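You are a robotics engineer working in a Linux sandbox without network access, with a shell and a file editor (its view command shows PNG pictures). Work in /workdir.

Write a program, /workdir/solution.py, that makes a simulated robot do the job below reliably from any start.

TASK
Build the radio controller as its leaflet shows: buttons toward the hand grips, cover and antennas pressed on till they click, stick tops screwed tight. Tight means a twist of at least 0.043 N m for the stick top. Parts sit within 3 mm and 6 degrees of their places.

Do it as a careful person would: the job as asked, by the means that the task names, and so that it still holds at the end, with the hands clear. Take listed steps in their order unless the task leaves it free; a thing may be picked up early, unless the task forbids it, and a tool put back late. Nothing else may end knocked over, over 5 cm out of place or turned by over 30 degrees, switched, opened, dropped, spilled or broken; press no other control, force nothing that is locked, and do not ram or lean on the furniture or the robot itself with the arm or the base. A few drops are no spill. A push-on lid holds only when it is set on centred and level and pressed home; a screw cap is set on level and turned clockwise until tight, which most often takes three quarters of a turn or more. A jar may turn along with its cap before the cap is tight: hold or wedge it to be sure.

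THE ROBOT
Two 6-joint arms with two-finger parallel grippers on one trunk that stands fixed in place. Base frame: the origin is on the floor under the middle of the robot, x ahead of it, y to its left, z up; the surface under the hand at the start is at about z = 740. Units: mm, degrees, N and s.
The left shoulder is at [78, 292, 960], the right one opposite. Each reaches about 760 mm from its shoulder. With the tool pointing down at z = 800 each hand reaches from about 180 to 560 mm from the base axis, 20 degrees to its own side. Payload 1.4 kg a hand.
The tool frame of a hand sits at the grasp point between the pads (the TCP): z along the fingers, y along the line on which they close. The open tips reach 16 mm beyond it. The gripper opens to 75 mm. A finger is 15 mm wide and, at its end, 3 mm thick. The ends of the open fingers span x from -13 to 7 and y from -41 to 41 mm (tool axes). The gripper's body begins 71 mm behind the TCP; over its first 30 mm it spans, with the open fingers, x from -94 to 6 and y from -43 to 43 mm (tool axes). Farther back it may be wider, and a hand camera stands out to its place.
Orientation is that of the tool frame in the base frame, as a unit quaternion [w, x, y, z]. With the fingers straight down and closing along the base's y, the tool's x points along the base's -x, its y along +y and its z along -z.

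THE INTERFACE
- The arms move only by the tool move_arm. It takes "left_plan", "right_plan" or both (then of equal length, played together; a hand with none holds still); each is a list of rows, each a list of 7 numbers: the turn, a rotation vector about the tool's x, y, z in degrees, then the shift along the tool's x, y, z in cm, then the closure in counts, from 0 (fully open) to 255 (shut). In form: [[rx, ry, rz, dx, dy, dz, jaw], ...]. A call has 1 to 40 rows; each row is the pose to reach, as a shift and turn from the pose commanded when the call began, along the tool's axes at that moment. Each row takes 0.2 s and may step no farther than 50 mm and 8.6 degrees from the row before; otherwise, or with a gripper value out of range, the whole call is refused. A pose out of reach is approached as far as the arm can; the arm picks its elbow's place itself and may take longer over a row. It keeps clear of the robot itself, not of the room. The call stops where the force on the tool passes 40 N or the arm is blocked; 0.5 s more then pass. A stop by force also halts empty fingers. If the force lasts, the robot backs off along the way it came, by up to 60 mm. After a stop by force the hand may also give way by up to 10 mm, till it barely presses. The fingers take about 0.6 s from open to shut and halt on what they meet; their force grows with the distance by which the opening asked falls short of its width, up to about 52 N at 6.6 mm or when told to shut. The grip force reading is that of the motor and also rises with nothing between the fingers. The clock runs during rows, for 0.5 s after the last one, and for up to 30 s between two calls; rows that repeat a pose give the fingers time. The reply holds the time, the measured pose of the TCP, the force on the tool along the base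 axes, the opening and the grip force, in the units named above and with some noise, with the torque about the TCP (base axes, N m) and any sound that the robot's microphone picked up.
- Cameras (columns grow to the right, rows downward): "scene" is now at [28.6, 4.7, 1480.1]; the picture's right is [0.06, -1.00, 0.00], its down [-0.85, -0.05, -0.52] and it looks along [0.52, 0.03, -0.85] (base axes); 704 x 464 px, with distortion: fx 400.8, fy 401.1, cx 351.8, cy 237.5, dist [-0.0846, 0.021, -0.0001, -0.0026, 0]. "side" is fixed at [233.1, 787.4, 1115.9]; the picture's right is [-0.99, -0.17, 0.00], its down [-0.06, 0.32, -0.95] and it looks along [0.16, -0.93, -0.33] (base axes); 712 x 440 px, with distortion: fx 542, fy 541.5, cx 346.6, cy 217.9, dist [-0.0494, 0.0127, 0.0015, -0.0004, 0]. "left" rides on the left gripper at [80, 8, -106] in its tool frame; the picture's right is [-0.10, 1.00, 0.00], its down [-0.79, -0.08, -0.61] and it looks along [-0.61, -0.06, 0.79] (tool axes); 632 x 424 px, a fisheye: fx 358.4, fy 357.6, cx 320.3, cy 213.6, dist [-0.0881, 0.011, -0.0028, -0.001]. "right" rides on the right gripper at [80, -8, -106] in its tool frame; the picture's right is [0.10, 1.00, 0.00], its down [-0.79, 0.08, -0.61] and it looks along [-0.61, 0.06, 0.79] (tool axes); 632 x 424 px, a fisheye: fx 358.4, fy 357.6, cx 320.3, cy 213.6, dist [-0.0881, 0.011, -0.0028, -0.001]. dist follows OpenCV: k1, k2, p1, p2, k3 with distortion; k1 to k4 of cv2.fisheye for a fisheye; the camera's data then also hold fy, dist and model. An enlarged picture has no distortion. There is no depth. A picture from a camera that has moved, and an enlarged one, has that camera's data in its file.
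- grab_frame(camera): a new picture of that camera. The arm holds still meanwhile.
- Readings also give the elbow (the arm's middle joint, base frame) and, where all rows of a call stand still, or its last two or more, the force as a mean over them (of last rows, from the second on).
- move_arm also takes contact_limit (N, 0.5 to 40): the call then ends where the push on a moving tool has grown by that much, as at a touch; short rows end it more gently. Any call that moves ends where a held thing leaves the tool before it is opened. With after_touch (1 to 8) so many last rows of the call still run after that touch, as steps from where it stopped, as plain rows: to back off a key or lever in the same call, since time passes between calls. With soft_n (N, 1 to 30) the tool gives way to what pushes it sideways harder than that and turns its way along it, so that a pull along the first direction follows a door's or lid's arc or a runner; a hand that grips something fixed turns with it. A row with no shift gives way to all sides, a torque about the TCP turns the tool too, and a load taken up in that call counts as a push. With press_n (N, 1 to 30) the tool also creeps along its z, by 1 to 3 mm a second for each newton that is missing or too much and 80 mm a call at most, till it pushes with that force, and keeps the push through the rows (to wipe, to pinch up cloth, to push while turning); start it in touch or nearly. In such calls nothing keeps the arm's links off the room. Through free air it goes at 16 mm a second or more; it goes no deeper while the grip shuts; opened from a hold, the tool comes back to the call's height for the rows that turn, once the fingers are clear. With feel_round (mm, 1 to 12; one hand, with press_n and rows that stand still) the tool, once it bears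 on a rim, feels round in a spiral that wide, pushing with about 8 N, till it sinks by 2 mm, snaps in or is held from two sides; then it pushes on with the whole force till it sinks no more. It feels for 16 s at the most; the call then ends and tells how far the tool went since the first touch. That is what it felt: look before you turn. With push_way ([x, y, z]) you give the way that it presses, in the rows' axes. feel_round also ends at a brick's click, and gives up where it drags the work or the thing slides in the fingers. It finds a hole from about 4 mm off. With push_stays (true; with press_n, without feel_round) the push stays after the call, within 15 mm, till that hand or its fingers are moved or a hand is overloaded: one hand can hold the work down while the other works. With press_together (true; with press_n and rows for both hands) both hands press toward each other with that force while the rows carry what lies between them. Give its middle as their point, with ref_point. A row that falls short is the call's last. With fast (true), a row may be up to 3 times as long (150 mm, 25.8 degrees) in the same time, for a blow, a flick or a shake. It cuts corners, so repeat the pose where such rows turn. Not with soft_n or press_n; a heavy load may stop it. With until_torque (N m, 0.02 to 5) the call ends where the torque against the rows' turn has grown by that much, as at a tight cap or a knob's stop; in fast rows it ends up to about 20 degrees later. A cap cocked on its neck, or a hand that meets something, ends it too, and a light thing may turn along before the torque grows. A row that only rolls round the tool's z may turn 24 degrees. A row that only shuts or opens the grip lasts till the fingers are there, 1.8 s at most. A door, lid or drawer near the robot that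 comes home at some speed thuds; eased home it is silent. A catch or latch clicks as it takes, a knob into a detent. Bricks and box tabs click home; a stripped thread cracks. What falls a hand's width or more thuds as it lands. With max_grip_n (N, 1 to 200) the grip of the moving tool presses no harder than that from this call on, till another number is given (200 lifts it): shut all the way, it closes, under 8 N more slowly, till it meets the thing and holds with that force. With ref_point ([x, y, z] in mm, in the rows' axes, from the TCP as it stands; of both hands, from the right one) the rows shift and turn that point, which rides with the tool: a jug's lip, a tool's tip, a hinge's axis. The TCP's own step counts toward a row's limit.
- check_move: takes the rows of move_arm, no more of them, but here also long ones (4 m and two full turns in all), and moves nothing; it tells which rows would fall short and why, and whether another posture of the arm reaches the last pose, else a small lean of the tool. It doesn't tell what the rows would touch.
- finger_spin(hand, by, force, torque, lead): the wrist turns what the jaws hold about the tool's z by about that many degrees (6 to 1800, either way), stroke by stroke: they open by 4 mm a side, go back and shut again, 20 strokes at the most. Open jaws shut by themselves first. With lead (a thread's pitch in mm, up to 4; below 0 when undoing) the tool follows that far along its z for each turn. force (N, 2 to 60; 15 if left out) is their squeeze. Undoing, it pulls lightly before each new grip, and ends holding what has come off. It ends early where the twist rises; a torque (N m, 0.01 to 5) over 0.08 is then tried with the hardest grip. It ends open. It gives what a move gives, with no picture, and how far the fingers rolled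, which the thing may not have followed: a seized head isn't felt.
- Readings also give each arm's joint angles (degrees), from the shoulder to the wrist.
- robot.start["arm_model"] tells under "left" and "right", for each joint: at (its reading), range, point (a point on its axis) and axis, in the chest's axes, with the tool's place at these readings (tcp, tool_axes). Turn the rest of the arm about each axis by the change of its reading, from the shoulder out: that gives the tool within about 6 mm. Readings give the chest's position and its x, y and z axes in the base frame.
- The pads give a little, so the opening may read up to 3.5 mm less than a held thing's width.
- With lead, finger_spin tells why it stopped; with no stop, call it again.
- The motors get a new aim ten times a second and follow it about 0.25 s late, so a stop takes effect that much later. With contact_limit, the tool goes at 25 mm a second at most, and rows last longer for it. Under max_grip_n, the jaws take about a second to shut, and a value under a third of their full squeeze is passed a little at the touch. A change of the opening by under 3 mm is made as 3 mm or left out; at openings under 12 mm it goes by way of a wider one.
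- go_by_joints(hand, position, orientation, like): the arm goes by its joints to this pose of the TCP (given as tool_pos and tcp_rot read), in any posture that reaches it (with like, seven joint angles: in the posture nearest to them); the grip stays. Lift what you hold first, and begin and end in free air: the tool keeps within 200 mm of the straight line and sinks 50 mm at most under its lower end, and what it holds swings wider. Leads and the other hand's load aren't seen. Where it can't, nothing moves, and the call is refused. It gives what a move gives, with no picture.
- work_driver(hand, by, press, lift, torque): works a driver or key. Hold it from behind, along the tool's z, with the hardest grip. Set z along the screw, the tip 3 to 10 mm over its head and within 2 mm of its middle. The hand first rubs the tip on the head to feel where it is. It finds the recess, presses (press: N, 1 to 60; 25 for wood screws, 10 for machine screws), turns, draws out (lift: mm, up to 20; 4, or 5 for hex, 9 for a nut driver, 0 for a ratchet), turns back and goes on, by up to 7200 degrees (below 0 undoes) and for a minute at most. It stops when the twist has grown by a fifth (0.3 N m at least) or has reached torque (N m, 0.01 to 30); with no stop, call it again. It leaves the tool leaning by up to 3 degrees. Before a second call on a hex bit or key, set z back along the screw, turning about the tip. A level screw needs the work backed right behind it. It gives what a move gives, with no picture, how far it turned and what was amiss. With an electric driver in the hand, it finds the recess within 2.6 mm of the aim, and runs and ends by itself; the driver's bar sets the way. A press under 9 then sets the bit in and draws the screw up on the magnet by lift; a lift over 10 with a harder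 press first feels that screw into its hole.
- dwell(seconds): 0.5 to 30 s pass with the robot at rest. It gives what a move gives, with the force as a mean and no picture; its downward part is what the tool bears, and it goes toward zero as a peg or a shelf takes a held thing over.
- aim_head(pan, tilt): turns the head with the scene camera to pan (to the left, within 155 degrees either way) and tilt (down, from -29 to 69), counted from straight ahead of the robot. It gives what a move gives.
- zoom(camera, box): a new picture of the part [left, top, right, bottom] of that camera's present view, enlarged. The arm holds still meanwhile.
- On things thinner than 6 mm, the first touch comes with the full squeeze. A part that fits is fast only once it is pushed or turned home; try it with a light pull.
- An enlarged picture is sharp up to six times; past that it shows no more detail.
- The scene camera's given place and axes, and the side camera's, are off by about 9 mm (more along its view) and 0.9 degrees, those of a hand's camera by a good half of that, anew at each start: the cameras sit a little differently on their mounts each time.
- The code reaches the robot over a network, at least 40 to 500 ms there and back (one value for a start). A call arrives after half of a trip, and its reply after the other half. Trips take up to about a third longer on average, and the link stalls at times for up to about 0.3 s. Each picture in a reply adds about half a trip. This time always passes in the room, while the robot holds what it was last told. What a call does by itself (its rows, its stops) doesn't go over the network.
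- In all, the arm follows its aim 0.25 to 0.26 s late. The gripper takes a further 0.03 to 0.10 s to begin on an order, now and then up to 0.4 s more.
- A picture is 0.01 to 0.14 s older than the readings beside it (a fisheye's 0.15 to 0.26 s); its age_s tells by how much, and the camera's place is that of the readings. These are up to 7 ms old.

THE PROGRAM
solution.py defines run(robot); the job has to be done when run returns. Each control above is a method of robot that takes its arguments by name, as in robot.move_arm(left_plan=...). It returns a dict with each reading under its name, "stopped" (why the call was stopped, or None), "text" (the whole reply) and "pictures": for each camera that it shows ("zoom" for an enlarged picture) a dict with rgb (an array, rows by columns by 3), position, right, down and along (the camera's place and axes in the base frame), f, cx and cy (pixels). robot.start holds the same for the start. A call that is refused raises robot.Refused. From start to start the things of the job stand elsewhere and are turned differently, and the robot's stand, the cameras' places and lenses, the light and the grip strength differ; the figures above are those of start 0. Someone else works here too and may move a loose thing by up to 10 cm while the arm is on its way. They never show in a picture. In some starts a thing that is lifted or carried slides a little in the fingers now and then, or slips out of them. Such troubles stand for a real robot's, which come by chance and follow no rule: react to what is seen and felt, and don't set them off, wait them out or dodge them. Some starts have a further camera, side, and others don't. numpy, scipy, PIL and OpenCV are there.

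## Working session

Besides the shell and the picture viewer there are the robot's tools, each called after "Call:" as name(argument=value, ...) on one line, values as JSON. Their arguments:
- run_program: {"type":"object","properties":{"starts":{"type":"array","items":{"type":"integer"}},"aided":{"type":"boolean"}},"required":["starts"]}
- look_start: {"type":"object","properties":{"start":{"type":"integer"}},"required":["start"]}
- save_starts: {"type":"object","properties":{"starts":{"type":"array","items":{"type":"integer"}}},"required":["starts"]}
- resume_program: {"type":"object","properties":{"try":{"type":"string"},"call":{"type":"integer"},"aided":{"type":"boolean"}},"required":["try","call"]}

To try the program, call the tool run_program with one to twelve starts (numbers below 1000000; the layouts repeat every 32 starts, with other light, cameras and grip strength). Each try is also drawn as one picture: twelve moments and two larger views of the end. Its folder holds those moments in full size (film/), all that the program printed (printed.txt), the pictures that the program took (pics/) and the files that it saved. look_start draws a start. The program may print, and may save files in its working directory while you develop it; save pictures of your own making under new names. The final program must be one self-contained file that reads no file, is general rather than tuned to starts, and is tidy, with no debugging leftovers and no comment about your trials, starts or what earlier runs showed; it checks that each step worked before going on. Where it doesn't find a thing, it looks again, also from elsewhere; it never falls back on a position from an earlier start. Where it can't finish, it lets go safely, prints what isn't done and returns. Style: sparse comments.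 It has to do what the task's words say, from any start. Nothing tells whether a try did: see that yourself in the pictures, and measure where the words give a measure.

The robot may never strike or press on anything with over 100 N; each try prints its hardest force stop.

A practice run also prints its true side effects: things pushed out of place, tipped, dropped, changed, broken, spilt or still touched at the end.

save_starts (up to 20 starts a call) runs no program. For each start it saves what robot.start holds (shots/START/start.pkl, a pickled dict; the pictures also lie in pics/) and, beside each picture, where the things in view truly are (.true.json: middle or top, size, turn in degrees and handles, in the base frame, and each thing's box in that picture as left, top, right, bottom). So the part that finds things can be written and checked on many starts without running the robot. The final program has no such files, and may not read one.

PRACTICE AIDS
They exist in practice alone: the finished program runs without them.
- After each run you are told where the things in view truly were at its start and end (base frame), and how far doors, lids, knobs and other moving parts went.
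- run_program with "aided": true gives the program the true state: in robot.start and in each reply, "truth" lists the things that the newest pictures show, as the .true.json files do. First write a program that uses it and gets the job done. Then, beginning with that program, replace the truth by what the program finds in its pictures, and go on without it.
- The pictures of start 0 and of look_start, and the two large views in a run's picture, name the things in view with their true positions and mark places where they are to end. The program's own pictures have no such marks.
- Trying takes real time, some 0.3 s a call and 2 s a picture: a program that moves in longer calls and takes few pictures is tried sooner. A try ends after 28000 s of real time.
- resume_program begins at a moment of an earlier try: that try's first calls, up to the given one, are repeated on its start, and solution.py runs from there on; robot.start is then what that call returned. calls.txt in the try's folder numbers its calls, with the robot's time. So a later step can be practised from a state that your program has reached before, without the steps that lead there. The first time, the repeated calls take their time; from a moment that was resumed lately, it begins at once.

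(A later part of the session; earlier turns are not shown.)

```bash
cd /workdir/dev; cat src/f_world.py src/g_eyes.py
```

```text
# ------------------------------------------------------------------- world

SHAPES = {'shell': shell_shape(), 'cover': cover_shape(), 'red': gimbal_shape('red'), 'blue': gimbal_shape('blue'),
          'battery': battery_shape(), 'module': module_shape(), 'strip': strip_shape(), 'antenna': antenna_shape(),
          'top': top_shape(), 'leaflet': leaflet_shape()}
STRIP_TOP = 8.0
TABLE_SPOTS = at_height(grid(np.arange(100, 1000, 20), np.arange(-700, 700, 20)), TABLE)
# How far a thing's height and lean may be off, in mm and degrees.
STANDING, LYING, PERCHED = (0.1, 0.05), (0.7, 1.5), (10, 15)


class Thing(Node):
    """`placed`: an obstacle. `found`: its pose is known. `astray`: it may have fallen. `fast`: clicked or tight."""

    def __init__(self, kind, room):
        super().__init__(room)
        self.kind, self.shape = kind, SHAPES[kind]
        self.placed = self.found = self.astray = self.built = self.fast = False
        self.mishaps = []

    def middle(self):
        return apply(self.pose(), self.shape.middle)

    def heights(self):
        return self.shape.heights(self.pose())

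    def lies(self):
        return lean_of(self.pose()) > 48


class World(Belief):
    def __init__(self, start):
        super().__init__()
        self.room, self.arms, self.cameras = Node(), {hand: Arm(hand) for hand in HANDS}, {}
        for arm in self.arms.values():
            self.add(arm, arm.prior()).read(start)
        for name, pic in start['pictures'].items():
            mount = self.arms.get(name, self.room)
            spread = spread_of(4.5, 0.45) if name in HANDS else spread_of(7, 0.6)
            self.cameras[name] = self.add(Node(mount, inv(mount.pose()) @ pose_of_picture(pic)), spread)
        *self.things, self.leaflet = [self.add(Thing(kind, self.room), np.eye(6))
                                      for kind in SHAPES for _ in range(2 if kind in ('antenna', 'top') else 1)]
        self.shell, self.cover, self.strip = (self.all(kind)[0] for kind in ('shell', 'cover', 'strip'))
        self.mat = np.zeros(len(TABLE_SPOTS), bool)
        self.open_air = np.vstack([oblong(920, 520, 60)] + [a.pose()[:2, 3] + circle(125) for a in self.arms.values()])

    def all(self, kind):
        return [t for t in self.things if t.kind == kind]

    def held(self, hand):
        return next((t for t in self.things if t.parent is self.arms[hand]), None)

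    def stand(self, thing, T, shift, yaw, play=STANDING):
        self.put(thing, self.room, T, spread_in(T, (shift, shift, play[0]), (play[1], play[1], yaw)))
        thing.placed = thing.found = True

    def jostle(self, thing, shift, yaw):
        self.loosen(thing, spread_in(thing.pose(), (shift, shift, 0), (0, 0, yaw)))

    def lose(self, thing):
        """The thing has to be sought again. Until then the place where it last stood stays an obstacle."""
        thing.astray |= thing.parent is not self.room
        thing.placed, thing.found, thing.built = not isinstance(thing.parent, Arm), False, False
        self.attach(thing, self.room)

    def with_parts(self, thing):
        return [thing] + [t for t in self.things if t.parent is thing]

    def nearest(self, point):
        return min((t.shape.distance(apply(inv(t.pose()), [point]))[0] for t in self.things if t.found), default=np.inf)

    def mat_spots(self):
        solid = cv2.blur(self.mat.reshape(-1, 70).astype(np.float32), (3, 3))
        return TABLE_SPOTS[(solid.ravel() > 0.4) & self.mat, :2]

    def pinch(self, part, arm, grasp):
        """The closed fingers centre a part and turn its sides toward their pads."""
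        self.attach(part, arm)
        point, skew, M = grasp.point, abs(grasp.skew) / 2, carry(frame(-grasp.point))
        self.loosen(part, M @ (spread_in(part.T, (0.6 + skew / 5, 4, 0.5), (3, 1, 4)) + spread_of(0, (0, 0, skew))) @ M.T)
        across = grasp.across if part.shape.period else unit(part.T[1, :3] * [1, 1, 0])
        T = frame(R=turn(np.degrees(np.cross(part.T[:3, :3] @ across, (0, 1, 0)))) @ part.T[:3, :3])
        T[:3, 3] = apply(part.T, point) * [1, 0, 1] - apply(T, point)
        rows = [np.r_[across, np.radians(np.cross(point, across))] / (0.3 + skew / 10),
                np.r_[0, 0, 0, np.cross(UP, across)] / 0.5, np.r_[0, 0, 0, UP] / (0.5 + skew)]
        self.observe(arm, part, Fit(T, np.array(rows)))


# -------------------------------------------------------------------- eyes

# Colour of the patch that gives a thing away, its least and greatest width, and its height.
TELLS = {'cover': ('teal', 12, 40, 14), 'red': ('red', 20, 62, 16), 'blue': ('blue', 20, 62, 16),
         'battery': ('yellow', 18, 58, 12), 'module': ('orange', 14, 50, 14), 'strip': ('white', 28, 85, 6),
         'antenna': ('black', 14, 36, 45), 'top': ('grey', 7, 26, 9)}
LEAFLET_PLACES = np.array([flat(x, y, np.degrees(np.arctan2(y, x)) - 90 + yaw)[:3] for yaw in range(-42, 43, 6)
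                           for x, y in grid(range(260, 780, 20), range(-600, 600, 20))], np.float32)


def distort(lens, pts):
    K = np.array([[lens['f'], 0, lens['cx']], [0, lens.get('fy', lens['f']), lens['cy']], [0, 0, 1]])
    project = cv2.fisheye.projectPoints if lens.get('model') == 'fisheye' else cv2.projectPoints
    dist = np.array(lens.get('dist', np.zeros(5)), float)
    return project(np.array(pts, float).reshape(1, -1, 3), np.zeros(3), np.zeros(3), K, dist)[0].reshape(-1, 2)


def straighten(pic):
    h, w = pic['rgb'].shape[:2]
    f, w = (0.85 * pic['f'], int(1.3 * w)) if pic.get('model') == 'fisheye' else (pic['f'], w)
    w, h = w // 8 * 8, h // 8 * 8
    u, v = np.meshgrid(np.arange(3.5, w, 8) - w / 2, np.arange(3.5, h, 8) - h / 2)
    where = distort(pic, np.dstack([u, v, np.full_like(u, f)])).reshape(*u.shape, 2)
    where = cv2.resize(where.astype(np.float32), (w, h))
    return dict(rgb=cv2.remap(pic['rgb'], where, None, cv2.INTER_LINEAR), f=f, cx=w / 2, cy=h / 2,
                filled=cv2.remap(np.ones(pic['rgb'].shape[:2], np.uint8), where, None, cv2.INTER_NEAREST))


def white_gains(rgb):
    px = cv2.blur(rgb, (5, 5))[::3, ::3].reshape(-1, 3) + 1.0
    pale = px[(px.max(1) < 251) & (px.max(1) < 1.12 * px[:, 0]) & (px.min(1) > 0.7 * px.max(1))]
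    if len(pale) < 100:
        return np.ones(3)
    white = np.median(pale[pale.min(1) >= np.percentile(pale.min(1), 94)], 0)
    return white.mean() / white


def convincing(fit, edges=0.5, seen=0.13):
    return fit is not None and fit.edges > edges + 0.12 * ramp(fit.colour, 0.5, 0) and fit.seen > seen


def merit(fit):
    return fit.score - 0.4 * ramp(fit.seen, 0.6, 0.2) if convincing(fit, 0.55, 0.25) else 0.0


class Eyes:
    def __init__(self, robot, world):
        self.robot, self.world, self.lenses = robot, world, robot.start['pictures']
        self.gains = {name: white_gains(pic['rgb']) for name, pic in self.lenses.items()}
        self.leaflet_score = 0.7

    def view(self, name, pic):
        return View(pic, self.world.cameras[name], self.gains[name])

    def wide(self, name):
        return self.view(name, straighten(self.robot.grab_frame(camera=name)['pictures'][name]))

    def zoom(self, name, point, radius):
        """An enlarged view of a ball in the room, or None if the camera doesn't face it."""
        lens, c = self.lenses[name], apply(inv(self.world.cameras[name].pose()), point)
        if c[2] < 0.5 * norm(c):
            return None
        size = np.array(lens['rgb'].shape[1::-1])
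        across = unit(np.cross(c, (0, 1, 0)))
        rim = c + circle(min(radius, 0.55 * c[2]), n=12) @ np.array([across, np.cross(unit(c), across)])
        uv = distort(lens, rim)
        middle, half = (uv.max(0) + uv.min(0)) / 2, np.maximum(np.ptp(uv, axis=0) / 2, size / 11)
        low, high = np.clip([middle - half, middle + half], 0, size)
        if (high - low < half).any():
            return None
        reply = self.robot.zoom(camera=name, box=[int(v) for v in (*low, *high)])
        return self.view(name, reply['pictures']['zoom'])

    def calibrate(self, hand):
        """Learn where a hand's camera sits from the fingertips in its picture."""
        world, arm = self.world, self.world.arms[hand]
        view, shape = self.zoom(hand, arm.pose()[:3, 3], arm.gap / 2 + 28), fingertips_shape(arm.gap)
        T, S = world.expect(view.camera, arm)
        depths = (-2, -1, 0, 1, 2) if S[1, 1] > 4 else (0,)
        starts = [view.search(shape, frame((0, 0, 5 * k)) @ T, 3 * S[1, 1] ** 0.5 + 1)[1] for k in depths]
        fits = [fit for start in starts if convincing(fit := view.fit(shape, start, T, S))]
        if fits:
            world.observe(view.camera, arm, max(fits, key=lambda fit: fit.edges))
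        return bool(fits)

    def occluders(self, view, thing, T):
        """What may hide a thing that has the pose T in the camera's frame."""
        back, middle = inv(view.camera.pose()), apply(T, thing.shape.middle)
        bodies = [(t.shape, T @ t.T if t.parent is thing else back @ t.pose())
                  for t in self.world.things + [self.world.leaflet] if t.found and t is not thing]
        for arm in self.world.arms.values():
            own = arm is view.camera.parent
            bodies.append((gripper_shape(round(arm.gap, 1), 0.7 if own else 5), back @ arm.pose()))
            bodies += [] if own else [(shape, back @ link) for shape, link in zip(LINKS, arm.links)]
        out = []
        for shape, pose in bodies:
            c = apply(pose, shape.middle)
            if norm(c - middle * np.clip(c @ middle / (middle @ middle), 0, 1)) < shape.radius + thing.shape.radius:
                out.append((shape, pose))
        return out

    def ranked(self, view, thing, starts, reach):
        """The starting poses slid to where they suit the picture, with their scores, the best first."""
        found = [view.search(thing.shape, T, reach, self.occluders(view, thing, T)) for T in starts]
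        return sorted(found, key=lambda pair: -pair[0])

    def match(self, view, thing, starts, reach, spread, prior=None):
        shape = thing.shape
        if reach > 3:
            found = self.ranked(view, thing, starts, reach)
            starts = [T for score, T in found[:3] if score > 0.85 * found[0][0]]
        fits = [view.fit(shape, T, T if prior is None else prior, spread, self.occluders(view, thing, T),
                         1.6 + 0.04 * shape.radius) for T in starts]
        return max(filter(None, fits), key=lambda fit: fit.score, default=None)

    def measure(self, view, thing, extra=0.0):
        T, S = self.world.expect(view.camera, thing)
        S, shape = S + extra, thing.shape
        step = np.degrees(6 / shape.radius)
        n = int(min(2.5 * S[5, 5] ** 0.5, shape.period / 2) / step + 0.5)
        starts = [T @ flat(0, 0, step * k, 0) for k in range(-n, n + 1)]
        return self.match(view, thing, starts, 2.5 * np.trace(S[:3, :3]) ** 0.5, S, T)

    def shows(self, view, thing):
        T = self.world.relative(view.camera, thing)[0]
        return view.features(thing.shape, T, self.occluders(view, thing, T))[4]

    def track(self, view, thing):
        """Fit a thing where it is expected, or else a little off that place."""
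        world = self.world
        if view is None or not thing.found:
            return None
        fit = self.measure(view, thing)
        if not convincing(fit, 0.62) or world.surprise(view.camera, thing, fit) > 30:
            held = isinstance(thing.parent, Arm)
            extra = spread_in(thing.T, (3, 0.7, 3), (1.5, 6, 1.5)) if held else spread_in(thing.T, (5, 5, 0.3), (0.3, 0.3, 5))
            other = self.measure(view, thing, extra)
            if convincing(other, 0.55, 0.35) and (fit is None or other.score > fit.score + 0.06
                                                  or world.surprise(view.camera, thing, fit) > 30):
                fit = other
                world.loosen(thing, extra)
        if not convincing(fit) or world.surprise(view.camera, thing, fit) > 60:
            return None
        world.observe(view.camera, thing, fit)
        return fit

    def on_table(self, view, colour, least, most, height):
        C, out = view.camera.pose(), []
        for ray, angle in view.patches(colour):
            ray = C[:3, :3] @ ray
            distance = (C[2, 3] - TABLE - height) / max(-ray[2], 1e-3)
            p = C[:3, 3] + distance * ray
            if least < distance * angle ** 0.5 < most and p[0] > 100 and min(norm(p - b) for b in BASE.values()) < 900 \
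                    and all(norm(p - q) > 9 for _, q in out):
                out.append((angle, p))
        return [p for _, p in sorted(out, key=lambda found: -found[0])]

    def hints(self, view, thing):
        """Places on the mat, as poses, where a view suggests that a thing may be."""
        if thing.kind == 'shell':
            red, blue, teal, orange = (self.on_table(view, colour, 12, 62, 28 if colour in ('teal', 'orange') else 12)
                                       for colour in ('red', 'blue', 'teal', 'orange'))
            places = [flat(*(a + b)[:2] / 2, bearing(b - a)) for a in red for b in blue if 68 < norm(b - a) < 118]
            places += [flat(*a[:2], bearing(b - a) - 90) @ frame((0, -8, 0))
                       for a in teal for b in orange if 25 < norm(b - a) < 45]
        else:
            places = [flat(*p[:2]) for p in self.on_table(view, *TELLS[thing.kind])]
        if thing.kind == 'antenna' and self.world.strip.found:
            places = [self.world.strip.pose() @ frame((x, 0, STRIP_TOP)) for x in (-27, 27)] + places
        taken = [t for t in self.world.things if t.found and {t.kind, thing.kind} != {'strip', 'antenna'}]
        back, eye, out = inv(view.camera.pose()), view.camera.pose()[:3, 3], []
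        for T in places:
            ring = apply(back @ T, at_height(circle(norm(thing.shape.size[:2]) / 2 + 14, n=24), 0))
            around = 1 if T[2, 3] > TABLE + 4 else view.read(view.colour('mat'), ring).mean()
            if around > 0.25 and not any(t.shape.hides(apply(inv(t.pose()), eye), apply(inv(t.pose()) @ T, [(0, 0, 4)]))
                                         or t.kind == thing.kind and norm((t.pose() - T)[:2, 3]) < 14 for t in taken):
                out.append((-around, T))
        return [T for _, T in sorted(out, key=lambda found: found[0])[:4]]

    def identify(self, view, thing, place):
        """Test whether a thing stands about there, and if so enter it in the world."""
        world, shape, before = self.world, thing.shape, (thing.T, thing.placed)
        step = min(15.0, np.degrees(13 / shape.radius))
        yaws = (-12, -6, 0, 6, 12) if thing.kind == 'shell' else np.arange(0, max(shape.period, 1), step)
        if thing.kind == 'antenna' and not (world.strip.found and norm((world.strip.pose() - place)[:2, 3]) > 55):
            place = flat(*place[:2, 3], 0, TABLE + STRIP_TOP)
        world.stand(thing, place, 60, 60)
        T, S = world.expect(view.camera, thing)
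        ranges = (-0.08, 0, 0.08) if S[3, 3] + S[4, 4] > 3 else (0,)
        starts = [frame(k * T[:3, 3]) @ T @ flat(0, 0, yaw, 0) for k in ranges for yaw in yaws]
        fit = self.match(view, thing, starts, 6 + 0.2 * shape.radius, S)
        if convincing(fit, 0.55, 0.5) and fit.score > 0.9 and fit.colour > 0.2:
            pose = view.camera.pose() @ fit.T
            world.stand(thing, flat(*pose[:2, 3], yaw_of(pose), place[2, 3]), 60, 60)
            if world.surprise(view.camera, thing, fit) < 40:
                world.observe(view.camera, thing, fit)
                return True
        (thing.T, thing.placed), thing.found = before, False
        return False

    def any_pose(self, view, thing, point, reach):
        """The best fit of a thing near a point, on its foot or its side, level or perched on something else."""
        shape, back = thing.shape, inv(view.camera.pose())
        perched = self.world.nearest(np.r_[point[:2], TABLE + 5]) < shape.radius + reach
        step = min(15.0, np.degrees(8 / shape.radius))
        leans = grid((-16, 0, 16), (-16, 0, 16)) if perched else [(0, 0)]
        fits = []
        for rest, period in ((np.eye(4), max(shape.period, 1)), (shape.lying, 360 * (thing.kind != 'cover'))):
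            height = TABLE + apply(rest, shape.middle)[2] + 12 * perched
            middle = apply(back, point) * (view.camera.pose()[2, 3] - height) / (view.camera.pose()[2, 3] - point[2])
            starts = [frame(middle, (back @ flat(0, 0, yaw) @ rest)[:3, :3]) @ frame(-shape.middle)
                      for yaw in np.arange(0, period, step)]
            for _, T in self.ranked(view, thing, starts, reach)[:3]:
                middle = apply(T, shape.middle)
                starts = [frame(middle + depth * unit(middle), turn(back[:3, :2] @ lean) @ T[:3, :3]) @ frame(-shape.middle)
                          for lean in leans for depth in ((-16, 0, 14) if perched and middle[2] < 400 else (0,))]
                spread = spread_in(inv(back) @ T, (30, 30, 10), (15, 15, 30))
                if fit := self.match(view, thing, starts, 8, spread):
                    fits.append(self.match(view, thing, [fit.T], 0, spread) or fit)
        return max(fits, key=merit, default=None)

    def find_fallen(self, name, view, thing):
        """Seek a thing in any pose: where it was last, and at patches of its colour near there."""
        world, shape, last = self.world, thing.shape, thing.middle()
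        colour, least, most, _ = TELLS[thing.kind]
        spots = [(p, 14) for p in self.on_table(view, colour, 0.7 * least, 1.3 * most, 15)
                 if 15 < norm((p - last)[:2]) < 220 and not any(t.found and norm((t.middle() - p)[:2]) < 12 for t in world.things)]
        spots.sort(key=lambda spot: norm(spot[0] - last))
        best = None
        for point, reach in [(np.r_[last[:2], min(last[2], TABLE + 25)], 30)] + spots[:3]:
            close = self.zoom(name, point, shape.radius + reach + 4)
            fit = close and self.any_pose(close, thing, point, reach)
            if merit(fit) > max(merit(best), 1.05):
                best = fit
        if best is None:
            return
        pose = view.camera.pose() @ best.T
        rest, play = (shape.lying, LYING) if lean_of(pose) > 48 else (np.eye(4), STANDING)
        if rest is shape.lying and not shape.period:
            best = best.turned(bearing(pose[2]) - 90)
            pose = view.camera.pose() @ best.T
        spot = pose @ inv(rest)
        choices = [(flat(*spot[:2, 3], yaw_of(spot)) @ rest, play)]
        if world.nearest(apply(pose, shape.middle)) < shape.radius and -6 < shape.heights(pose).min() - TABLE < 50:
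            choices.append((pose, PERCHED))
        before = thing.T, thing.placed
        for T, play in choices:
            world.stand(thing, T, 60, 60, play)
            if world.surprise(view.camera, thing, best) < 20:
                return world.observe(view.camera, thing, best)
        (thing.T, thing.placed), thing.found = before, False

    def find_leaflet(self, view):
        world, leaflet = self.world, self.world.leaflet
        back, scores = inv(view.camera.pose()).astype(np.float32), 0
        contrast = cv2.blur(view.colour('white') - view.colour('mat'), (5, 5))
        for sign, spots in zip((1, -1), leaflet.shape.spots.values()):
            pts = np.swapaxes(LEAFLET_PLACES @ np.c_[spots[:, :3], np.ones(len(spots))].T.astype(np.float32), 1, 2)
            scores += sign * view.read(contrast, pts @ back[:3, :3].T + back[:3, 3]).mean(1)
        if scores.max() > self.leaflet_score:
            self.leaflet_score = scores.max()
            best = LEAFLET_PLACES[scores.argmax()]
            world.stand(leaflet, flat(*best[:2, 3], yaw_of(best)), 12, 3)
            self.track(view, leaflet)

    def seems_gone(self, view, thing):
        """Whether the mat shows where the thing should be."""
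        T = self.world.relative(view.camera, thing)[0]
        spots = np.vstack(list(view.features(thing.shape, T, self.occluders(view, thing, T))[3].values()))
        return len(spots) > 3 and view.read(view.colour('mat'), apply(T, spots)).mean() > 0.3

    def scan(self, name, landmarks=()):
        """Look over all that a camera sees: check the things that are known and seek the others."""
        world, view = self.world, self.wide(name)
        for thing in world.things:
            if thing.found and thing.parent is world.room and self.shows(view, thing) > 0.6 \
                    and (thing in landmarks or self.seems_gone(view, thing)):
                close = self.zoom(name, thing.middle(), 1.3 * thing.shape.radius + 14)
                if close and not self.track(close, thing) and self.seems_gone(close, thing):
                    world.lose(thing)
        for thing in world.things:
            if thing.astray and not thing.found:
                self.find_fallen(name, view, thing)
            for place in [] if thing.found else self.hints(view, thing):
                close = self.zoom(name, apply(place, thing.shape.middle), 1.15 * thing.shape.radius + 14)
                if close and self.identify(close, thing, place):
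                    break
        if world.expect(view.camera, world.room)[1][3, 3] < 1 and view.camera.pose()[2, 3] > 1050:
            if landmarks:
                self.find_leaflet(view)
            mat = cv2.erode(view.colour('mat'), np.ones((5, 5), np.uint8))
            world.mat |= view.read(mat, apply(inv(view.camera.pose()), TABLE_SPOTS)) > 0.8
```

```bash
cd /workdir/dev; cat src/h_space.py src/i_motion.py src/j_plan.py
```

```text
# -------------------------------------------------------------- free space

# Points of the gripper, each with the distance that the controller keeps between it and the robot's base plate.
GUARD = np.array([(x, y, z, 36) for x in (-89, -42, 5) for y in (-62, -31, 0, 31, 62) for z in (-69, -55)]
                 + [(-6, s * (36 - z / 4.6), z, 48) for s in (-1, 1) for z in (13, -9, -31, -53)] + [(90, 0, -120, 54)])


def other(hand):
    return HANDS[hand == 'left']


def lookout(hand, inward, radius, tilt=0, z=1000):
    azimuth = inward if hand == 'right' else -inward
    return tool_down(np.r_[(BASE[hand] + radius * turn((0, 0, azimuth))[:, 0])[:2], z], azimuth, tilt)


def berth(world, hand):
    """Where an idle hand waits: as far to its own side as is known to be free."""
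    space, skin = Space(world, hand), gripper_skin(hand, 45)
    poses = [lookout(hand, inward, 220, 0, 970) for inward in range(-15, 31, 5)]
    return next((T for T in poses if space.wall_room(space.swept(T, skin)) > 12), poses[-1])


class Space:
    """What one hand has to keep clear of, with the other hand where it is or at the pose `idle`."""

    def __init__(self, world, hand, without=(), idle=None):
        self.hand, self.arm = hand, world.arms[hand]
        self.things = [(t.shape, t.pose(), 0 if t.built or t is world.shell else 2.5) for t in world.things
                       if t.placed and t not in without and not isinstance(t.parent, Arm)]
        links = chain(other(hand), solve_arm(other(hand), world.arms[other(hand)].pose() if idle is None else idle)[0])
        self.tall = [(world.leaflet.shape, world.leaflet.pose(), 14)] * world.leaflet.placed
        known = [world.mat_spots(), world.open_air] + [b[:2] + circle(150, 50, 0, 12) for b in BASE.values()]
        known += [T[:2, 3] + circle(45, n=12) for _, T, _ in self.things + self.tall]
        known += [t.middle()[:2] + circle(30, n=12) for t in without]
        self.tall += [(gripper_shape(75, 18), links[-1], 30), (LINKS[2], links[2], 25), (LINKS[3], links[3], 30)]
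        self.walls = ConvexHull(np.vstack(known)).equations

    def swept(self, T, skin):
        """Points of the hand and the wrist for a tool pose."""
        return np.vstack([apply(T, skin), apply(chain(self.hand, solve_arm(self.hand, T)[0])[3], WRIST_SKIN)])

    def wall_room(self, pts):
        return 12 - (pts[:, :2] @ self.walls[:, :2].T + self.walls[:, 2]).max()

    def room(self, pts, bodies):
        least = min(2 * (pts[:, 2].min() - TABLE), self.wall_room(pts), 30)
        for shape, T, margin in bodies:
            near = pts[norm(pts[:, :2] - apply(T, shape.middle)[:2]) < shape.radius + margin + max(least, 0)]
            if len(near):
                least = min(least, shape.distance(apply(inv(T), near)).min() - margin)
        return least

    def passes_over(self, pts, height):
        pts = pts[pts[:, 2] < TABLE + 110 + height] - height * UP
        return not len(pts) or pts[:, 2].min() > TABLE and all(
            shape.box_distance(apply(inv(T), pts)).min() > 8 for shape, T, _ in self.things)

    def strain(self, T):
        """0 for a pose in easy reach, up to about 1 at the arm's limits, infinite beyond."""
        a, spare = self.arm.joints_for(T)
        slack, room = min((a - JOINT_LOW).min(), (JOINT_HIGH - a).min()), 30
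        if spare < Arm.SPARE or slack < 0:
            return np.inf
        if T[0, 3] < 345:
            pts = apply(chain(self.hand, a)[-1], GUARD[:, :3])
            plate = np.hypot(np.maximum(pts[:, 0] - 130, 0), np.maximum(np.abs(pts[:, 2] - 826) - 24, 0))
            room = min((plate - GUARD[:, 3]).min(), norm((pts[-1] - BASE[self.hand])[:2]) - 86)
        return np.inf if room < 2 else ramp(spare, 30, 3) ** 2 + ramp(slack, 8, 0) ** 2 + ramp(room, 12, 2) ** 2

    def eased(self, T):
        """The pose itself, or a near one that is within reach and clear of the base plate."""
        T = self.arm.within_reach(T)
        shifts = (0, 5, 10, 16, 24, 34) if T[0, 3] < 300 else ()
        return next((P for dx in shifts if self.strain(P := frame((dx, 0, 0)) @ T) < np.inf), T)

    def polar(self, T):
        a, wrist = solve_arm(self.hand, T)[0], apply(T, -WRIST_TO_TCP) - BASE[self.hand]
        return np.array([a[0], norm(wrist[:2]), T[2, 3], a[1:4].sum(), a[4], a[5]])

    def from_polar(self, u):
        R = turn((0, 0, u[0])) @ turn((0, u[3], 0)) @ turn((u[4], 0, 0)) @ turn((0, 0, u[5])) @ FLIP
        wrist = BASE[self.hand] + u[1] * turn((0, 0, u[0]))[:, 0]
        return self.eased(frame(np.r_[(wrist + R @ WRIST_TO_TCP)[:2], u[2]], R))

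    def route(self, goal, skin):
        """Tool poses that lead up, across and down to the goal, as low as is safe; None if there is no way."""
        first, last = self.polar(self.arm.pose()), self.polar(goal)
        count = 3 + int(np.abs((last - first) / (2.2, 18, 40, 5, 5, 7)).max())
        share, steps = np.linspace(0, 1, count), np.arange(count)
        ends = [self.room(self.swept(T, skin), self.tall) for T in (self.arm.pose(), goal)]
        if ends[1] < -12:
            return None
        for (lift, give, gain), height in grid(((16, 1, 4), (9, 8, 0)), np.arange(min(first[2], last[2]), 1090, 15)):
            needs = np.minimum(np.minimum(ends[0] + gain * steps, ends[1] + gain * steps[::-1]), 3) - give
            for bulge in (0, -70, 60, -150):
                us = first + share[:, None] * (last - first)
                us[:, 1] += bulge * np.sqrt(4 * share * (1 - share))
                us[:, 2] = np.maximum(us[:, 2], height)
                path = []
                for u, need in zip(us, needs):
                    path.append(self.from_polar(u))
                    pts = self.swept(path[-1], skin)
                    if self.strain(path[-1]) == np.inf or self.room(pts, self.tall) < need or not self.passes_over(pts, lift):
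                        break
                else:
                    return path + [goal]
                if len(path) in (1, count):
                    break
        return None


# ------------------------------------------------------------------ motion

# How far a joint's aim has to lead it before it moves, in degrees.
BAND = np.array([0.14, 0.35, 0.31, 0.24, 0.19, 0.19])
# N m for each degree between a joint and its aim.
STIFFNESS = np.array([1.3, 1.25, 1.25, 0.27, 0.27, 0.27])


class Trouble(Exception):
    pass


class Motion:
    """Moves the tools to true poses, keeping track of what the joints were last told."""

    def __init__(self, robot, world):
        self.robot, self.world = robot, world
        self.aim = {hand: arm.joints for hand, arm in world.arms.items()}
        self.jaw = {hand: 0 for hand in HANDS}
        self.clicks = 0

    def play(self, hand, aims, gap=None, free=True, **options):
        arm, back = self.world.arms[hand], inv(chain(hand, self.aim[hand])[-1])
        if gap is not None:
            self.jaw[hand] = int(np.clip(round(255 * (1 - gap / 75)), 0, 255))
        steps = [back @ chain(hand, a)[-1] for a in aims]
        rows = [[*map(float, turn_of(D)), *map(float, D[:3, 3] / 10), self.jaw[hand]] for D in steps]
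        try:
            before, reply = arm.joints, self.robot.move_arm(**{hand + '_plan': rows}, **options)
        except self.robot.Refused as refusal:
            raise Trouble(f'a move of the {hand} arm was refused: {refusal}')
        arm.read(reply)
        self.world.shake(arm, (0.95 if free else 0.5) * np.exp(-np.abs(arm.joints - before).sum() / 40))
        self.clicks += 'snap' in reply['text'] or 'click' in reply['text']
        self.aim[hand] = aims[-1]
        if reply['stopped'] or 'out of reach' in reply['text']:
            self.aim[hand] = arm.joints
            raise Trouble(f"{hand} arm: {str(reply['stopped'] or 'out of reach').split(';')[0]}")
        if free and np.abs(arm.joints - aims[-1]).max() > 4.5:
            raise Trouble(f'the {hand} arm is held back by something')
        return reply

    def settle(self, hand):
        """Wait till the arm has stopped swinging, and mend what is known of its aim."""
        arm = self.world.arms[hand]
        for _ in range(5):
            before = arm.joints
            self.play(hand, [self.aim[hand]])
            if np.abs(arm.joints - before).max() < 0.25:
                break
        self.aim[hand] = self.aim[hand] + 0.15 * np.clip(arm.joints - self.aim[hand], -1, 1) \
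            - 0.15 * np.clip(arm.joints - self.aim[hand], -BAND, BAND)

    def relax(self, hand):
        self.play(hand, np.linspace(self.aim[hand], self.world.arms[hand].joints, 6)[1:], free=False)

    def leads(self, hand, joints):
        """Aims that make the joints follow a path in spite of their friction."""
        last, side, aims = self.world.arms[hand].joints, 0, []
        for a in joints:
            side, last = np.clip(side + (a - last) / 0.07, -1, 1), a
            aims.append(a + side * BAND)
        return aims

    def steps(self, hand, poses, pace):
        """Joint angles for rows through the poses, eased at both ends, at up to `pace` mm a row."""
        arm = self.world.arms[hand]
        poses = [arm.pose()] + [arm.within_reach(T) for T in poses]
        lengths = [max(d / pace, angle / 7.5, 1e-6) for d, angle in map(gap_between, poses, poses[1:])]
        marks = np.r_[0, np.cumsum(lengths)]
        n = int(np.ceil(marks[-1] + (1.7 if marks[-1] * pace > 15 else 0)))
        speed = np.minimum(np.minimum(np.arange(n) + 1.3, n - np.arange(n) - 0.2) / 2.6, 1)
        at = np.interp(np.cumsum(speed) / speed.sum() * marks[-1], marks, np.arange(len(poses)))
        return [arm.joints_for(blend(poses[k], poses[k + 1], s - k))[0]
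                for s, k in zip(at, np.minimum(at.astype(int), len(poses) - 2))]

    def follow(self, hand, poses, pace=12.0, gap=None, free=True):
        aims = self.leads(hand, self.steps(hand, poses, pace))
        for k in range(0, len(aims), 40):
            self.play(hand, aims[k:k + 40], gap, free)

    def travel(self, hand, goal, gap=None):
        arm, held = self.world.arms[hand], self.world.held(hand)
        skin = gripper_skin(hand, max(arm.gap, gap or 0))[::2]
        if held:
            skin = np.vstack([skin, apply(held.T, held.shape.skin())])
        space = Space(self.world, hand)
        path = space.route(space.eased(goal), skin)
        if path is None:
            raise Trouble(f'the {hand} arm has no clear way')
        self.follow(hand, path, 25 if held else 34, gap)
        self.settle(hand)

    def rise(self, hand, height):
        space = Space(self.world, hand)
        self.follow(hand, [space.eased(raised(space.arm.pose(), h)) for h in np.linspace(0, height, 5)[1:]], 9)

    def grip(self, hand, gap, force=200):
        return self.play(hand, [self.aim[hand]] * (2 if force == 200 else 5), gap, free=False, max_grip_n=force)

    def twist(self, hand, point):
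        """Torque in N m that the tool feels about the vertical through a point."""
        reply = self.play(hand, [self.aim[hand]] * 8, free=False)
        lever = (self.world.arms[hand].pose()[:3, 3] - point) / 1000
        return reply[hand + '_moment'][2] + np.cross(lever, reply[hand + '_force'])[2]

    def press(self, hand, point, force, rows=4):
        """Bear straight down at a point, by aiming each joint as far beyond its place as that force takes."""
        arm = self.world.arms[hand]
        T = arm.pose()
        lever = (carry(inv(T) @ frame(point)) @ arm.levers(arm.links))[2]
        lead = -np.degrees(lever) / 1000 * force / STIFFNESS
        aim = arm.joints + lead + np.clip(lead, -BAND, BAND) * 0.7
        return self.play(hand, np.linspace(self.aim[hand], aim, rows + 1)[1:], free=False)


# ---------------------------------------------------------------- planning

# Sides to pinch as (heading, width), heights for the fingers' lowest point, and how high the pinched wall is.
HOLDS = {'red': ([(0, 40)], (12.5,), 22), 'blue': ([(0, 40)], (12.5,), 22),
         'battery': ([(0, 30), (90, 46)], (12.3,), 20.6), 'module': ([(0, 14), (90, 44)], (13.5, 17), 25.7),
         'cover': ([(0, 58), (180, 58)], (4.5,), 14.2), 'top': ([(0, 15)], (4,), 16.6),
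         'antenna': ([(0, 13.5)], (24, 36, 48), 84)}
# How far from its foot a part is pinched when it lies on its side.
WAISTS = {'red': (13,), 'blue': (13,), 'battery': (13,), 'module': (16,), 'top': (10,), 'antenna': (36, 52), 'cover': ()}
TILTS = (-35, -30, -24, -12, 0, 8, 16, 23, 30, 36, 41, 45, 48, 51, 54, 56, 58, 60)
PAD = np.array([(x, 0, z) for z in np.arange(-12, TIP + 0.1) for x in np.arange(FINGER_EDGE, -30, -1)
                if x > np.interp(-z, -FINGER[:, 0], FINGER[:, 1])])


class Grasp:
    """A tool pose in a part's frame. One with `slack` is askew or off centre, and only fit to fetch the part."""

    def __init__(self, heading, width, low, wall, tilt, spot=(0, 0), skew=0, slack=0, rest=np.eye(4)):
        pad = apply(tool_down((0, 0, 0), heading + skew, tilt), PAD)
        lift = low - pad[:, 2].min()
        touch = pad[pad[:, 2] + lift < min(wall, low + 13)].mean(0)
        self.T = inv(rest) @ tool_down((*(spot - touch[:2]), lift), heading + skew, tilt)
        self.point = apply(inv(rest), (*spot, touch[2] + lift))
        self.across = (inv(rest) @ flat(0, 0, heading))[:3, 1]
        self.width, self.tilt, self.skew, self.slack = width, tilt, skew, slack


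def usable(kind, grasps):
    return [g for g in grasps if SHAPES[kind].distance(apply(g.T, BODY_SKIN)).min() > 5]


@functools.cache
def square_grasps(kind):
    sides, lows, wall = HOLDS[kind]
    return usable(kind, [Grasp(*side, low, wall, tilt) for side in sides for low in lows for tilt in TILTS])


@functools.cache
def lying_grasps(kind):
    shape, width = SHAPES[kind], HOLDS[kind][0][-1][1]
    low = max(shape.size[1] / 2 - 6, 2.5)
    return usable(kind, [Grasp(heading, width, low, shape.size[1], tilt, (0, shape.size[2] / 2 - waist), rest=shape.lying)
                         for heading in (-90, 90) for waist in WAISTS[kind] for tilt in TILTS])


@functools.cache
def rough_grasps(kind):
    (sides, lows, wall), shape, out = HOLDS[kind], SHAPES[kind], []
    if kind == 'cover':
        return [Grasp(heading, 14, 7, wall, tilt, (x, 0), slack=2)
                for heading, x in grid((-90, 90), (-66.5, 66.5)) for tilt in (-20, -10, 0, 10, 20)]
    for (heading, width), tilt in grid(sides, TILTS):
        low = wall - 7 if tilt > 50 and kind != 'antenna' else lows[-1]
        length, ahead = shape.size[:2].sum() - width, turn((0, 0, heading))[:2, 0]
        skews = [s for s in range(-42, 43, 14) if np.tan(np.radians(abs(s))) <= length / width * bool(shape.period)]
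        for skew, shift in grid(skews, {0, 7 - length / 2, length / 2 - 7} if shape.period else (-1.5,)):
            slack = width * np.cos(np.radians(skew)) + min(length, 34) * np.sin(np.radians(abs(skew))) - width + 1
            out.append(Grasp(heading, width, low, wall, tilt, shift * ahead, skew, slack))
    return usable(kind, out)


class Hold:
    """A grasp by one hand of a part at `pose`, whose frame is turned by `twist`, with `spare` mm to open the fingers."""

    def __init__(self, cost, hand, grasp, pose=None, twist=None, spare=0):
        self.cost, self.hand, self.grasp, self.pose, self.twist, self.spare = cost, hand, grasp, pose, twist, spare

    def tool(self):
        return self.pose @ self.twist @ self.grasp.T

    def opening(self):
        return self.grasp.width + self.grasp.slack + self.spare


def cheapest(holds, count):
    """For each hand the cheapest holds that can be had."""
    holds = sorted((h for h in holds if h.cost < np.inf), key=lambda h: h.cost)
    return [h for h in holds if h in [k for k in holds if k.hand == h.hand][:count]]


class Planner:
    def __init__(self, world, part, without=()):
        self.world, self.part, self.shape = world, part, part.shape
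        self.spaces = {hand: Space(world, hand, (part, *without), berth(world, other(hand))) for hand in HANDS}
        self.twists = [flat(0, 0, yaw, 0) for yaw in range(0, 360, self.shape.period or 15)]

    def bad_luck(self, hand, T):
        return sum(np.exp(-norm(np.divide(gap_between(T, tool), (30, 20))) ** 2)
                   for unlucky, tool in self.part.mishaps if unlucky == hand)

    def crowding(self, hand, T, gap):
        space = self.spaces[hand]
        pts = space.swept(T, gripper_skin(hand, gap))
        room = space.room(np.vstack([pts, pts[::2] + 45 * UP]), space.things + space.tall)
        return np.inf if room < -0.3 else 1.5 * ramp(room, 8, 0) ** 3

    def blindness(self, hand, T, pose):
        """The share of the part that tall things hide from the hand's camera."""
        eye = apply(T, self.world.cameras[hand].T[:3, 3])
        pts = apply(pose, self.shape.middle) + np.outer(np.linspace(-0.5, 0.5, 5) * self.shape.size[1], T[:3, 1])
        return np.mean(sum(shape.hides(apply(inv(P), eye), apply(inv(P), pts)) for shape, P, _ in self.spaces[hand].things
                           if shape.size[2] > 50) > 0)

    def hold(self, hand, grasp, pose, twists=None):
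        """The easiest way for a hand to have that grasp at that pose."""
        space, best = self.spaces[hand], Hold(np.inf, hand, grasp)
        for twist in twists or self.twists:
            T = pose @ twist @ grasp.T
            if T[2, 2] > -0.4 or abs(T[2, 1]) > 0.6:
                continue
            cost = space.strain(T) + ((180 - lean_of(T)) / 45) ** 2 + (4 * T[2, 1]) ** 2 + lean_of(twist) / 15 \
                + grasp.point[2] / 150 + (1.5 + (grasp.skew / 35) ** 2) * bool(grasp.slack)
            if cost < best.cost:
                cost += 0.3 * space.strain(space.eased(raised(T, 20))) + 0.7 * self.bad_luck(hand, T)
            for spare, toll in ((10, 0), (3.5, 1)):
                if cost + toll < best.cost:
                    total = cost + toll + self.crowding(hand, T, grasp.width + grasp.slack + spare)
                    if total < best.cost and (total := total + 4 * self.blindness(hand, T, pose)) < best.cost:
                        best = Hold(total, hand, grasp, pose, twist, spare)
        return best

    def holds(self, grasps, pose):
        return [self.hold(hand, grasp, pose) for hand, grasp in grid(HANDS, grasps)]

    def free_spots(self, rest, yaws, count=16):
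        """Poses on the mat with room to set the part down."""
        space = self.spaces['left']
        things, radius = space.things + space.tall[:-3], norm(apply(rest, self.shape.skin())[:, :2]).max()
        rim = ConvexHull(np.vstack([self.world.mat_spots(), [T[:2, 3] for _, T, _ in things]])).equations
        spots = TABLE_SPOTS[(TABLE_SPOTS[:, :2] @ rim[:, :2].T + rim[:, 2]).max(1) < -22 - radius / 2]

        def room(pts):
            return np.min([shape.distance(apply(inv(T), at_height(pts[:, :2], TABLE + 3))) for shape, T, _ in things], 0)
        far = np.array([norm(spots[:, :2] - b[:2]) for b in BASE.values()])
        worth = np.minimum(room(spots) - radius, 50) - 0.4 * (far.max(0) - 470).clip(0) - (far.min(0) - 480).clip(0)
        chosen = []
        for spot in spots[np.argsort(-worth + (290 - spots[:, 0]).clip(0))]:
            if len(chosen) < count and all(norm(spot - near) > 35 for near in chosen):
                chosen.append(spot)
        places = [flat(*spot[:2], yaw) @ rest for spot, yaw in grid(chosen, yaws)]
        return [T for T in places if room(apply(T, self.shape.edges[::3, :3])).min() > 10]

    def upright_spots(self, count=16):
        return self.free_spots(np.eye(4), range(0, self.shape.period or 1, 30), count)

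    def stood_up(self, hold, place):
        """The hold with which a part is left standing at a place, if need be tipped on an edge so that it falls upright."""
        if self.part.kind == 'antenna' or hold.grasp.T[2, 2] < -0.9:
            return self.hold(hold.hand, hold.grasp, place)
        edge = self.shape.size[1] / 2
        tips = [frame((0, s * edge, 0), turn((-s * angle, 0, 0))) @ frame((0, -s * edge, 0))
                for s, angle in grid((-1, 1), (8, 15)) if self.part.lies()]
        return self.hold(hold.hand, hold.grasp, place, [twist @ tip for tip, twist in grid([np.eye(4)] + tips, self.twists)])

    def stopovers(self, takes, places, onward):
        """Ways to put the part at one of the places, so that one of the holds `onward` can be had there."""
        ways = []
        for place in places if takes and onward else []:
            rest = min(h.cost + self.hold(h.hand, h.grasp, place).cost for h in onward)
            for take in takes if rest < np.inf else []:
                stop = self.stood_up(take, place) if lean_of(place) < 1 else self.hold(take.hand, take.grasp, place)
                ways.append((take.cost + stop.cost + rest, take, stop, False))
        return ways

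    def takes(self):
        kind, pose = self.part.kind, self.part.pose()
        if self.part.lies():
            return self.holds(lying_grasps(kind), pose)
        takes = self.holds(square_grasps(kind), pose)
        return takes + (self.holds(rough_grasps(kind), pose) if min(h.cost for h in takes) > 4 else [])

    def plan(self, goal, held=None):
        """The holds at which to take the part and to leave it, and whether that is the goal or a stop on the way."""
        @functools.cache
        def seat(hand, grasp):
            hold = Hold(np.inf, hand, grasp) if grasp.slack else self.hold(hand, grasp, goal)
            hold.cost += ((180 - lean_of(grasp.T)) / 36) ** 4
            return hold

        def best(ways):
            return min(ways, key=lambda way: way[0], default=(np.inf,))
        kind, lies = self.part.kind, self.part.lies()
        takes = [held] if held else cheapest(self.takes(), 200)
        direct = best([(t.cost + seat(t.hand, t.grasp).cost, t, seat(t.hand, t.grasp), True) for t in takes])
        seats = cheapest([seat(*way) for way in grid(HANDS, square_grasps(kind))], 2)
        toll = 12 if kind == 'antenna' else 1.5
        if not takes or not seats:
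            return None
        if direct[0] <= takes[0].cost + seats[0].cost + toll:
            return direct[1:]
        steep = [t for t in takes if t.grasp.T[2, 2] < -0.4]
        way = best(self.stopovers(cheapest(steep, 6 if lies else 3), self.upright_spots(8 if lies else 16), seats))
        if lies and min(way[0], direct[0]) == np.inf:
            grasps = [g for g in lying_grasps(kind) if g.T[2, 2] < -0.4]
            onward = cheapest([self.stood_up(Hold(0, *way), place)
                               for way in grid(HANDS, grasps) for place in self.upright_spots(3)], 4)
            way = best(self.stopovers(cheapest(takes, 2), self.free_spots(self.shape.lying, range(0, 360, 45), 5), onward))
        way = direct if direct[0] <= way[0] + toll else way
        return way[1:] if way[0] < np.inf else None

    def strokes(self):
        """The hold from which a stick top is best turned, and how far it turns clockwise from there."""
        pose, best = flat(*self.part.pose()[:2, 3], 0, self.part.pose()[2, 3]), (np.inf, None, 0)
        for hand, grasp in grid(HANDS, square_grasps('top')):
            costs = []
            for twist in self.twists:
                T = raised(pose, -THREAD) @ twist @ grasp.T
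                cost = self.spaces[hand].strain(T) + (grasp.tilt / 60) ** 2
                costs.append(cost if cost == np.inf else cost + 0.5 * (self.crowding(hand, T, 23) + self.bad_luck(hand, T)))
            for k, n in grid(range(len(costs)), range(2, 15)):
                cost = 14 / n + 0.6 * max(costs[k - i] for i in range(n + 1))
                if cost < best[0]:
                    best = cost, Hold(cost, hand, grasp, pose, self.twists[k], 9), 15 * n
        if best[1] is None:
            raise Trouble('no way to turn the stick top')
        return best[1:]
```

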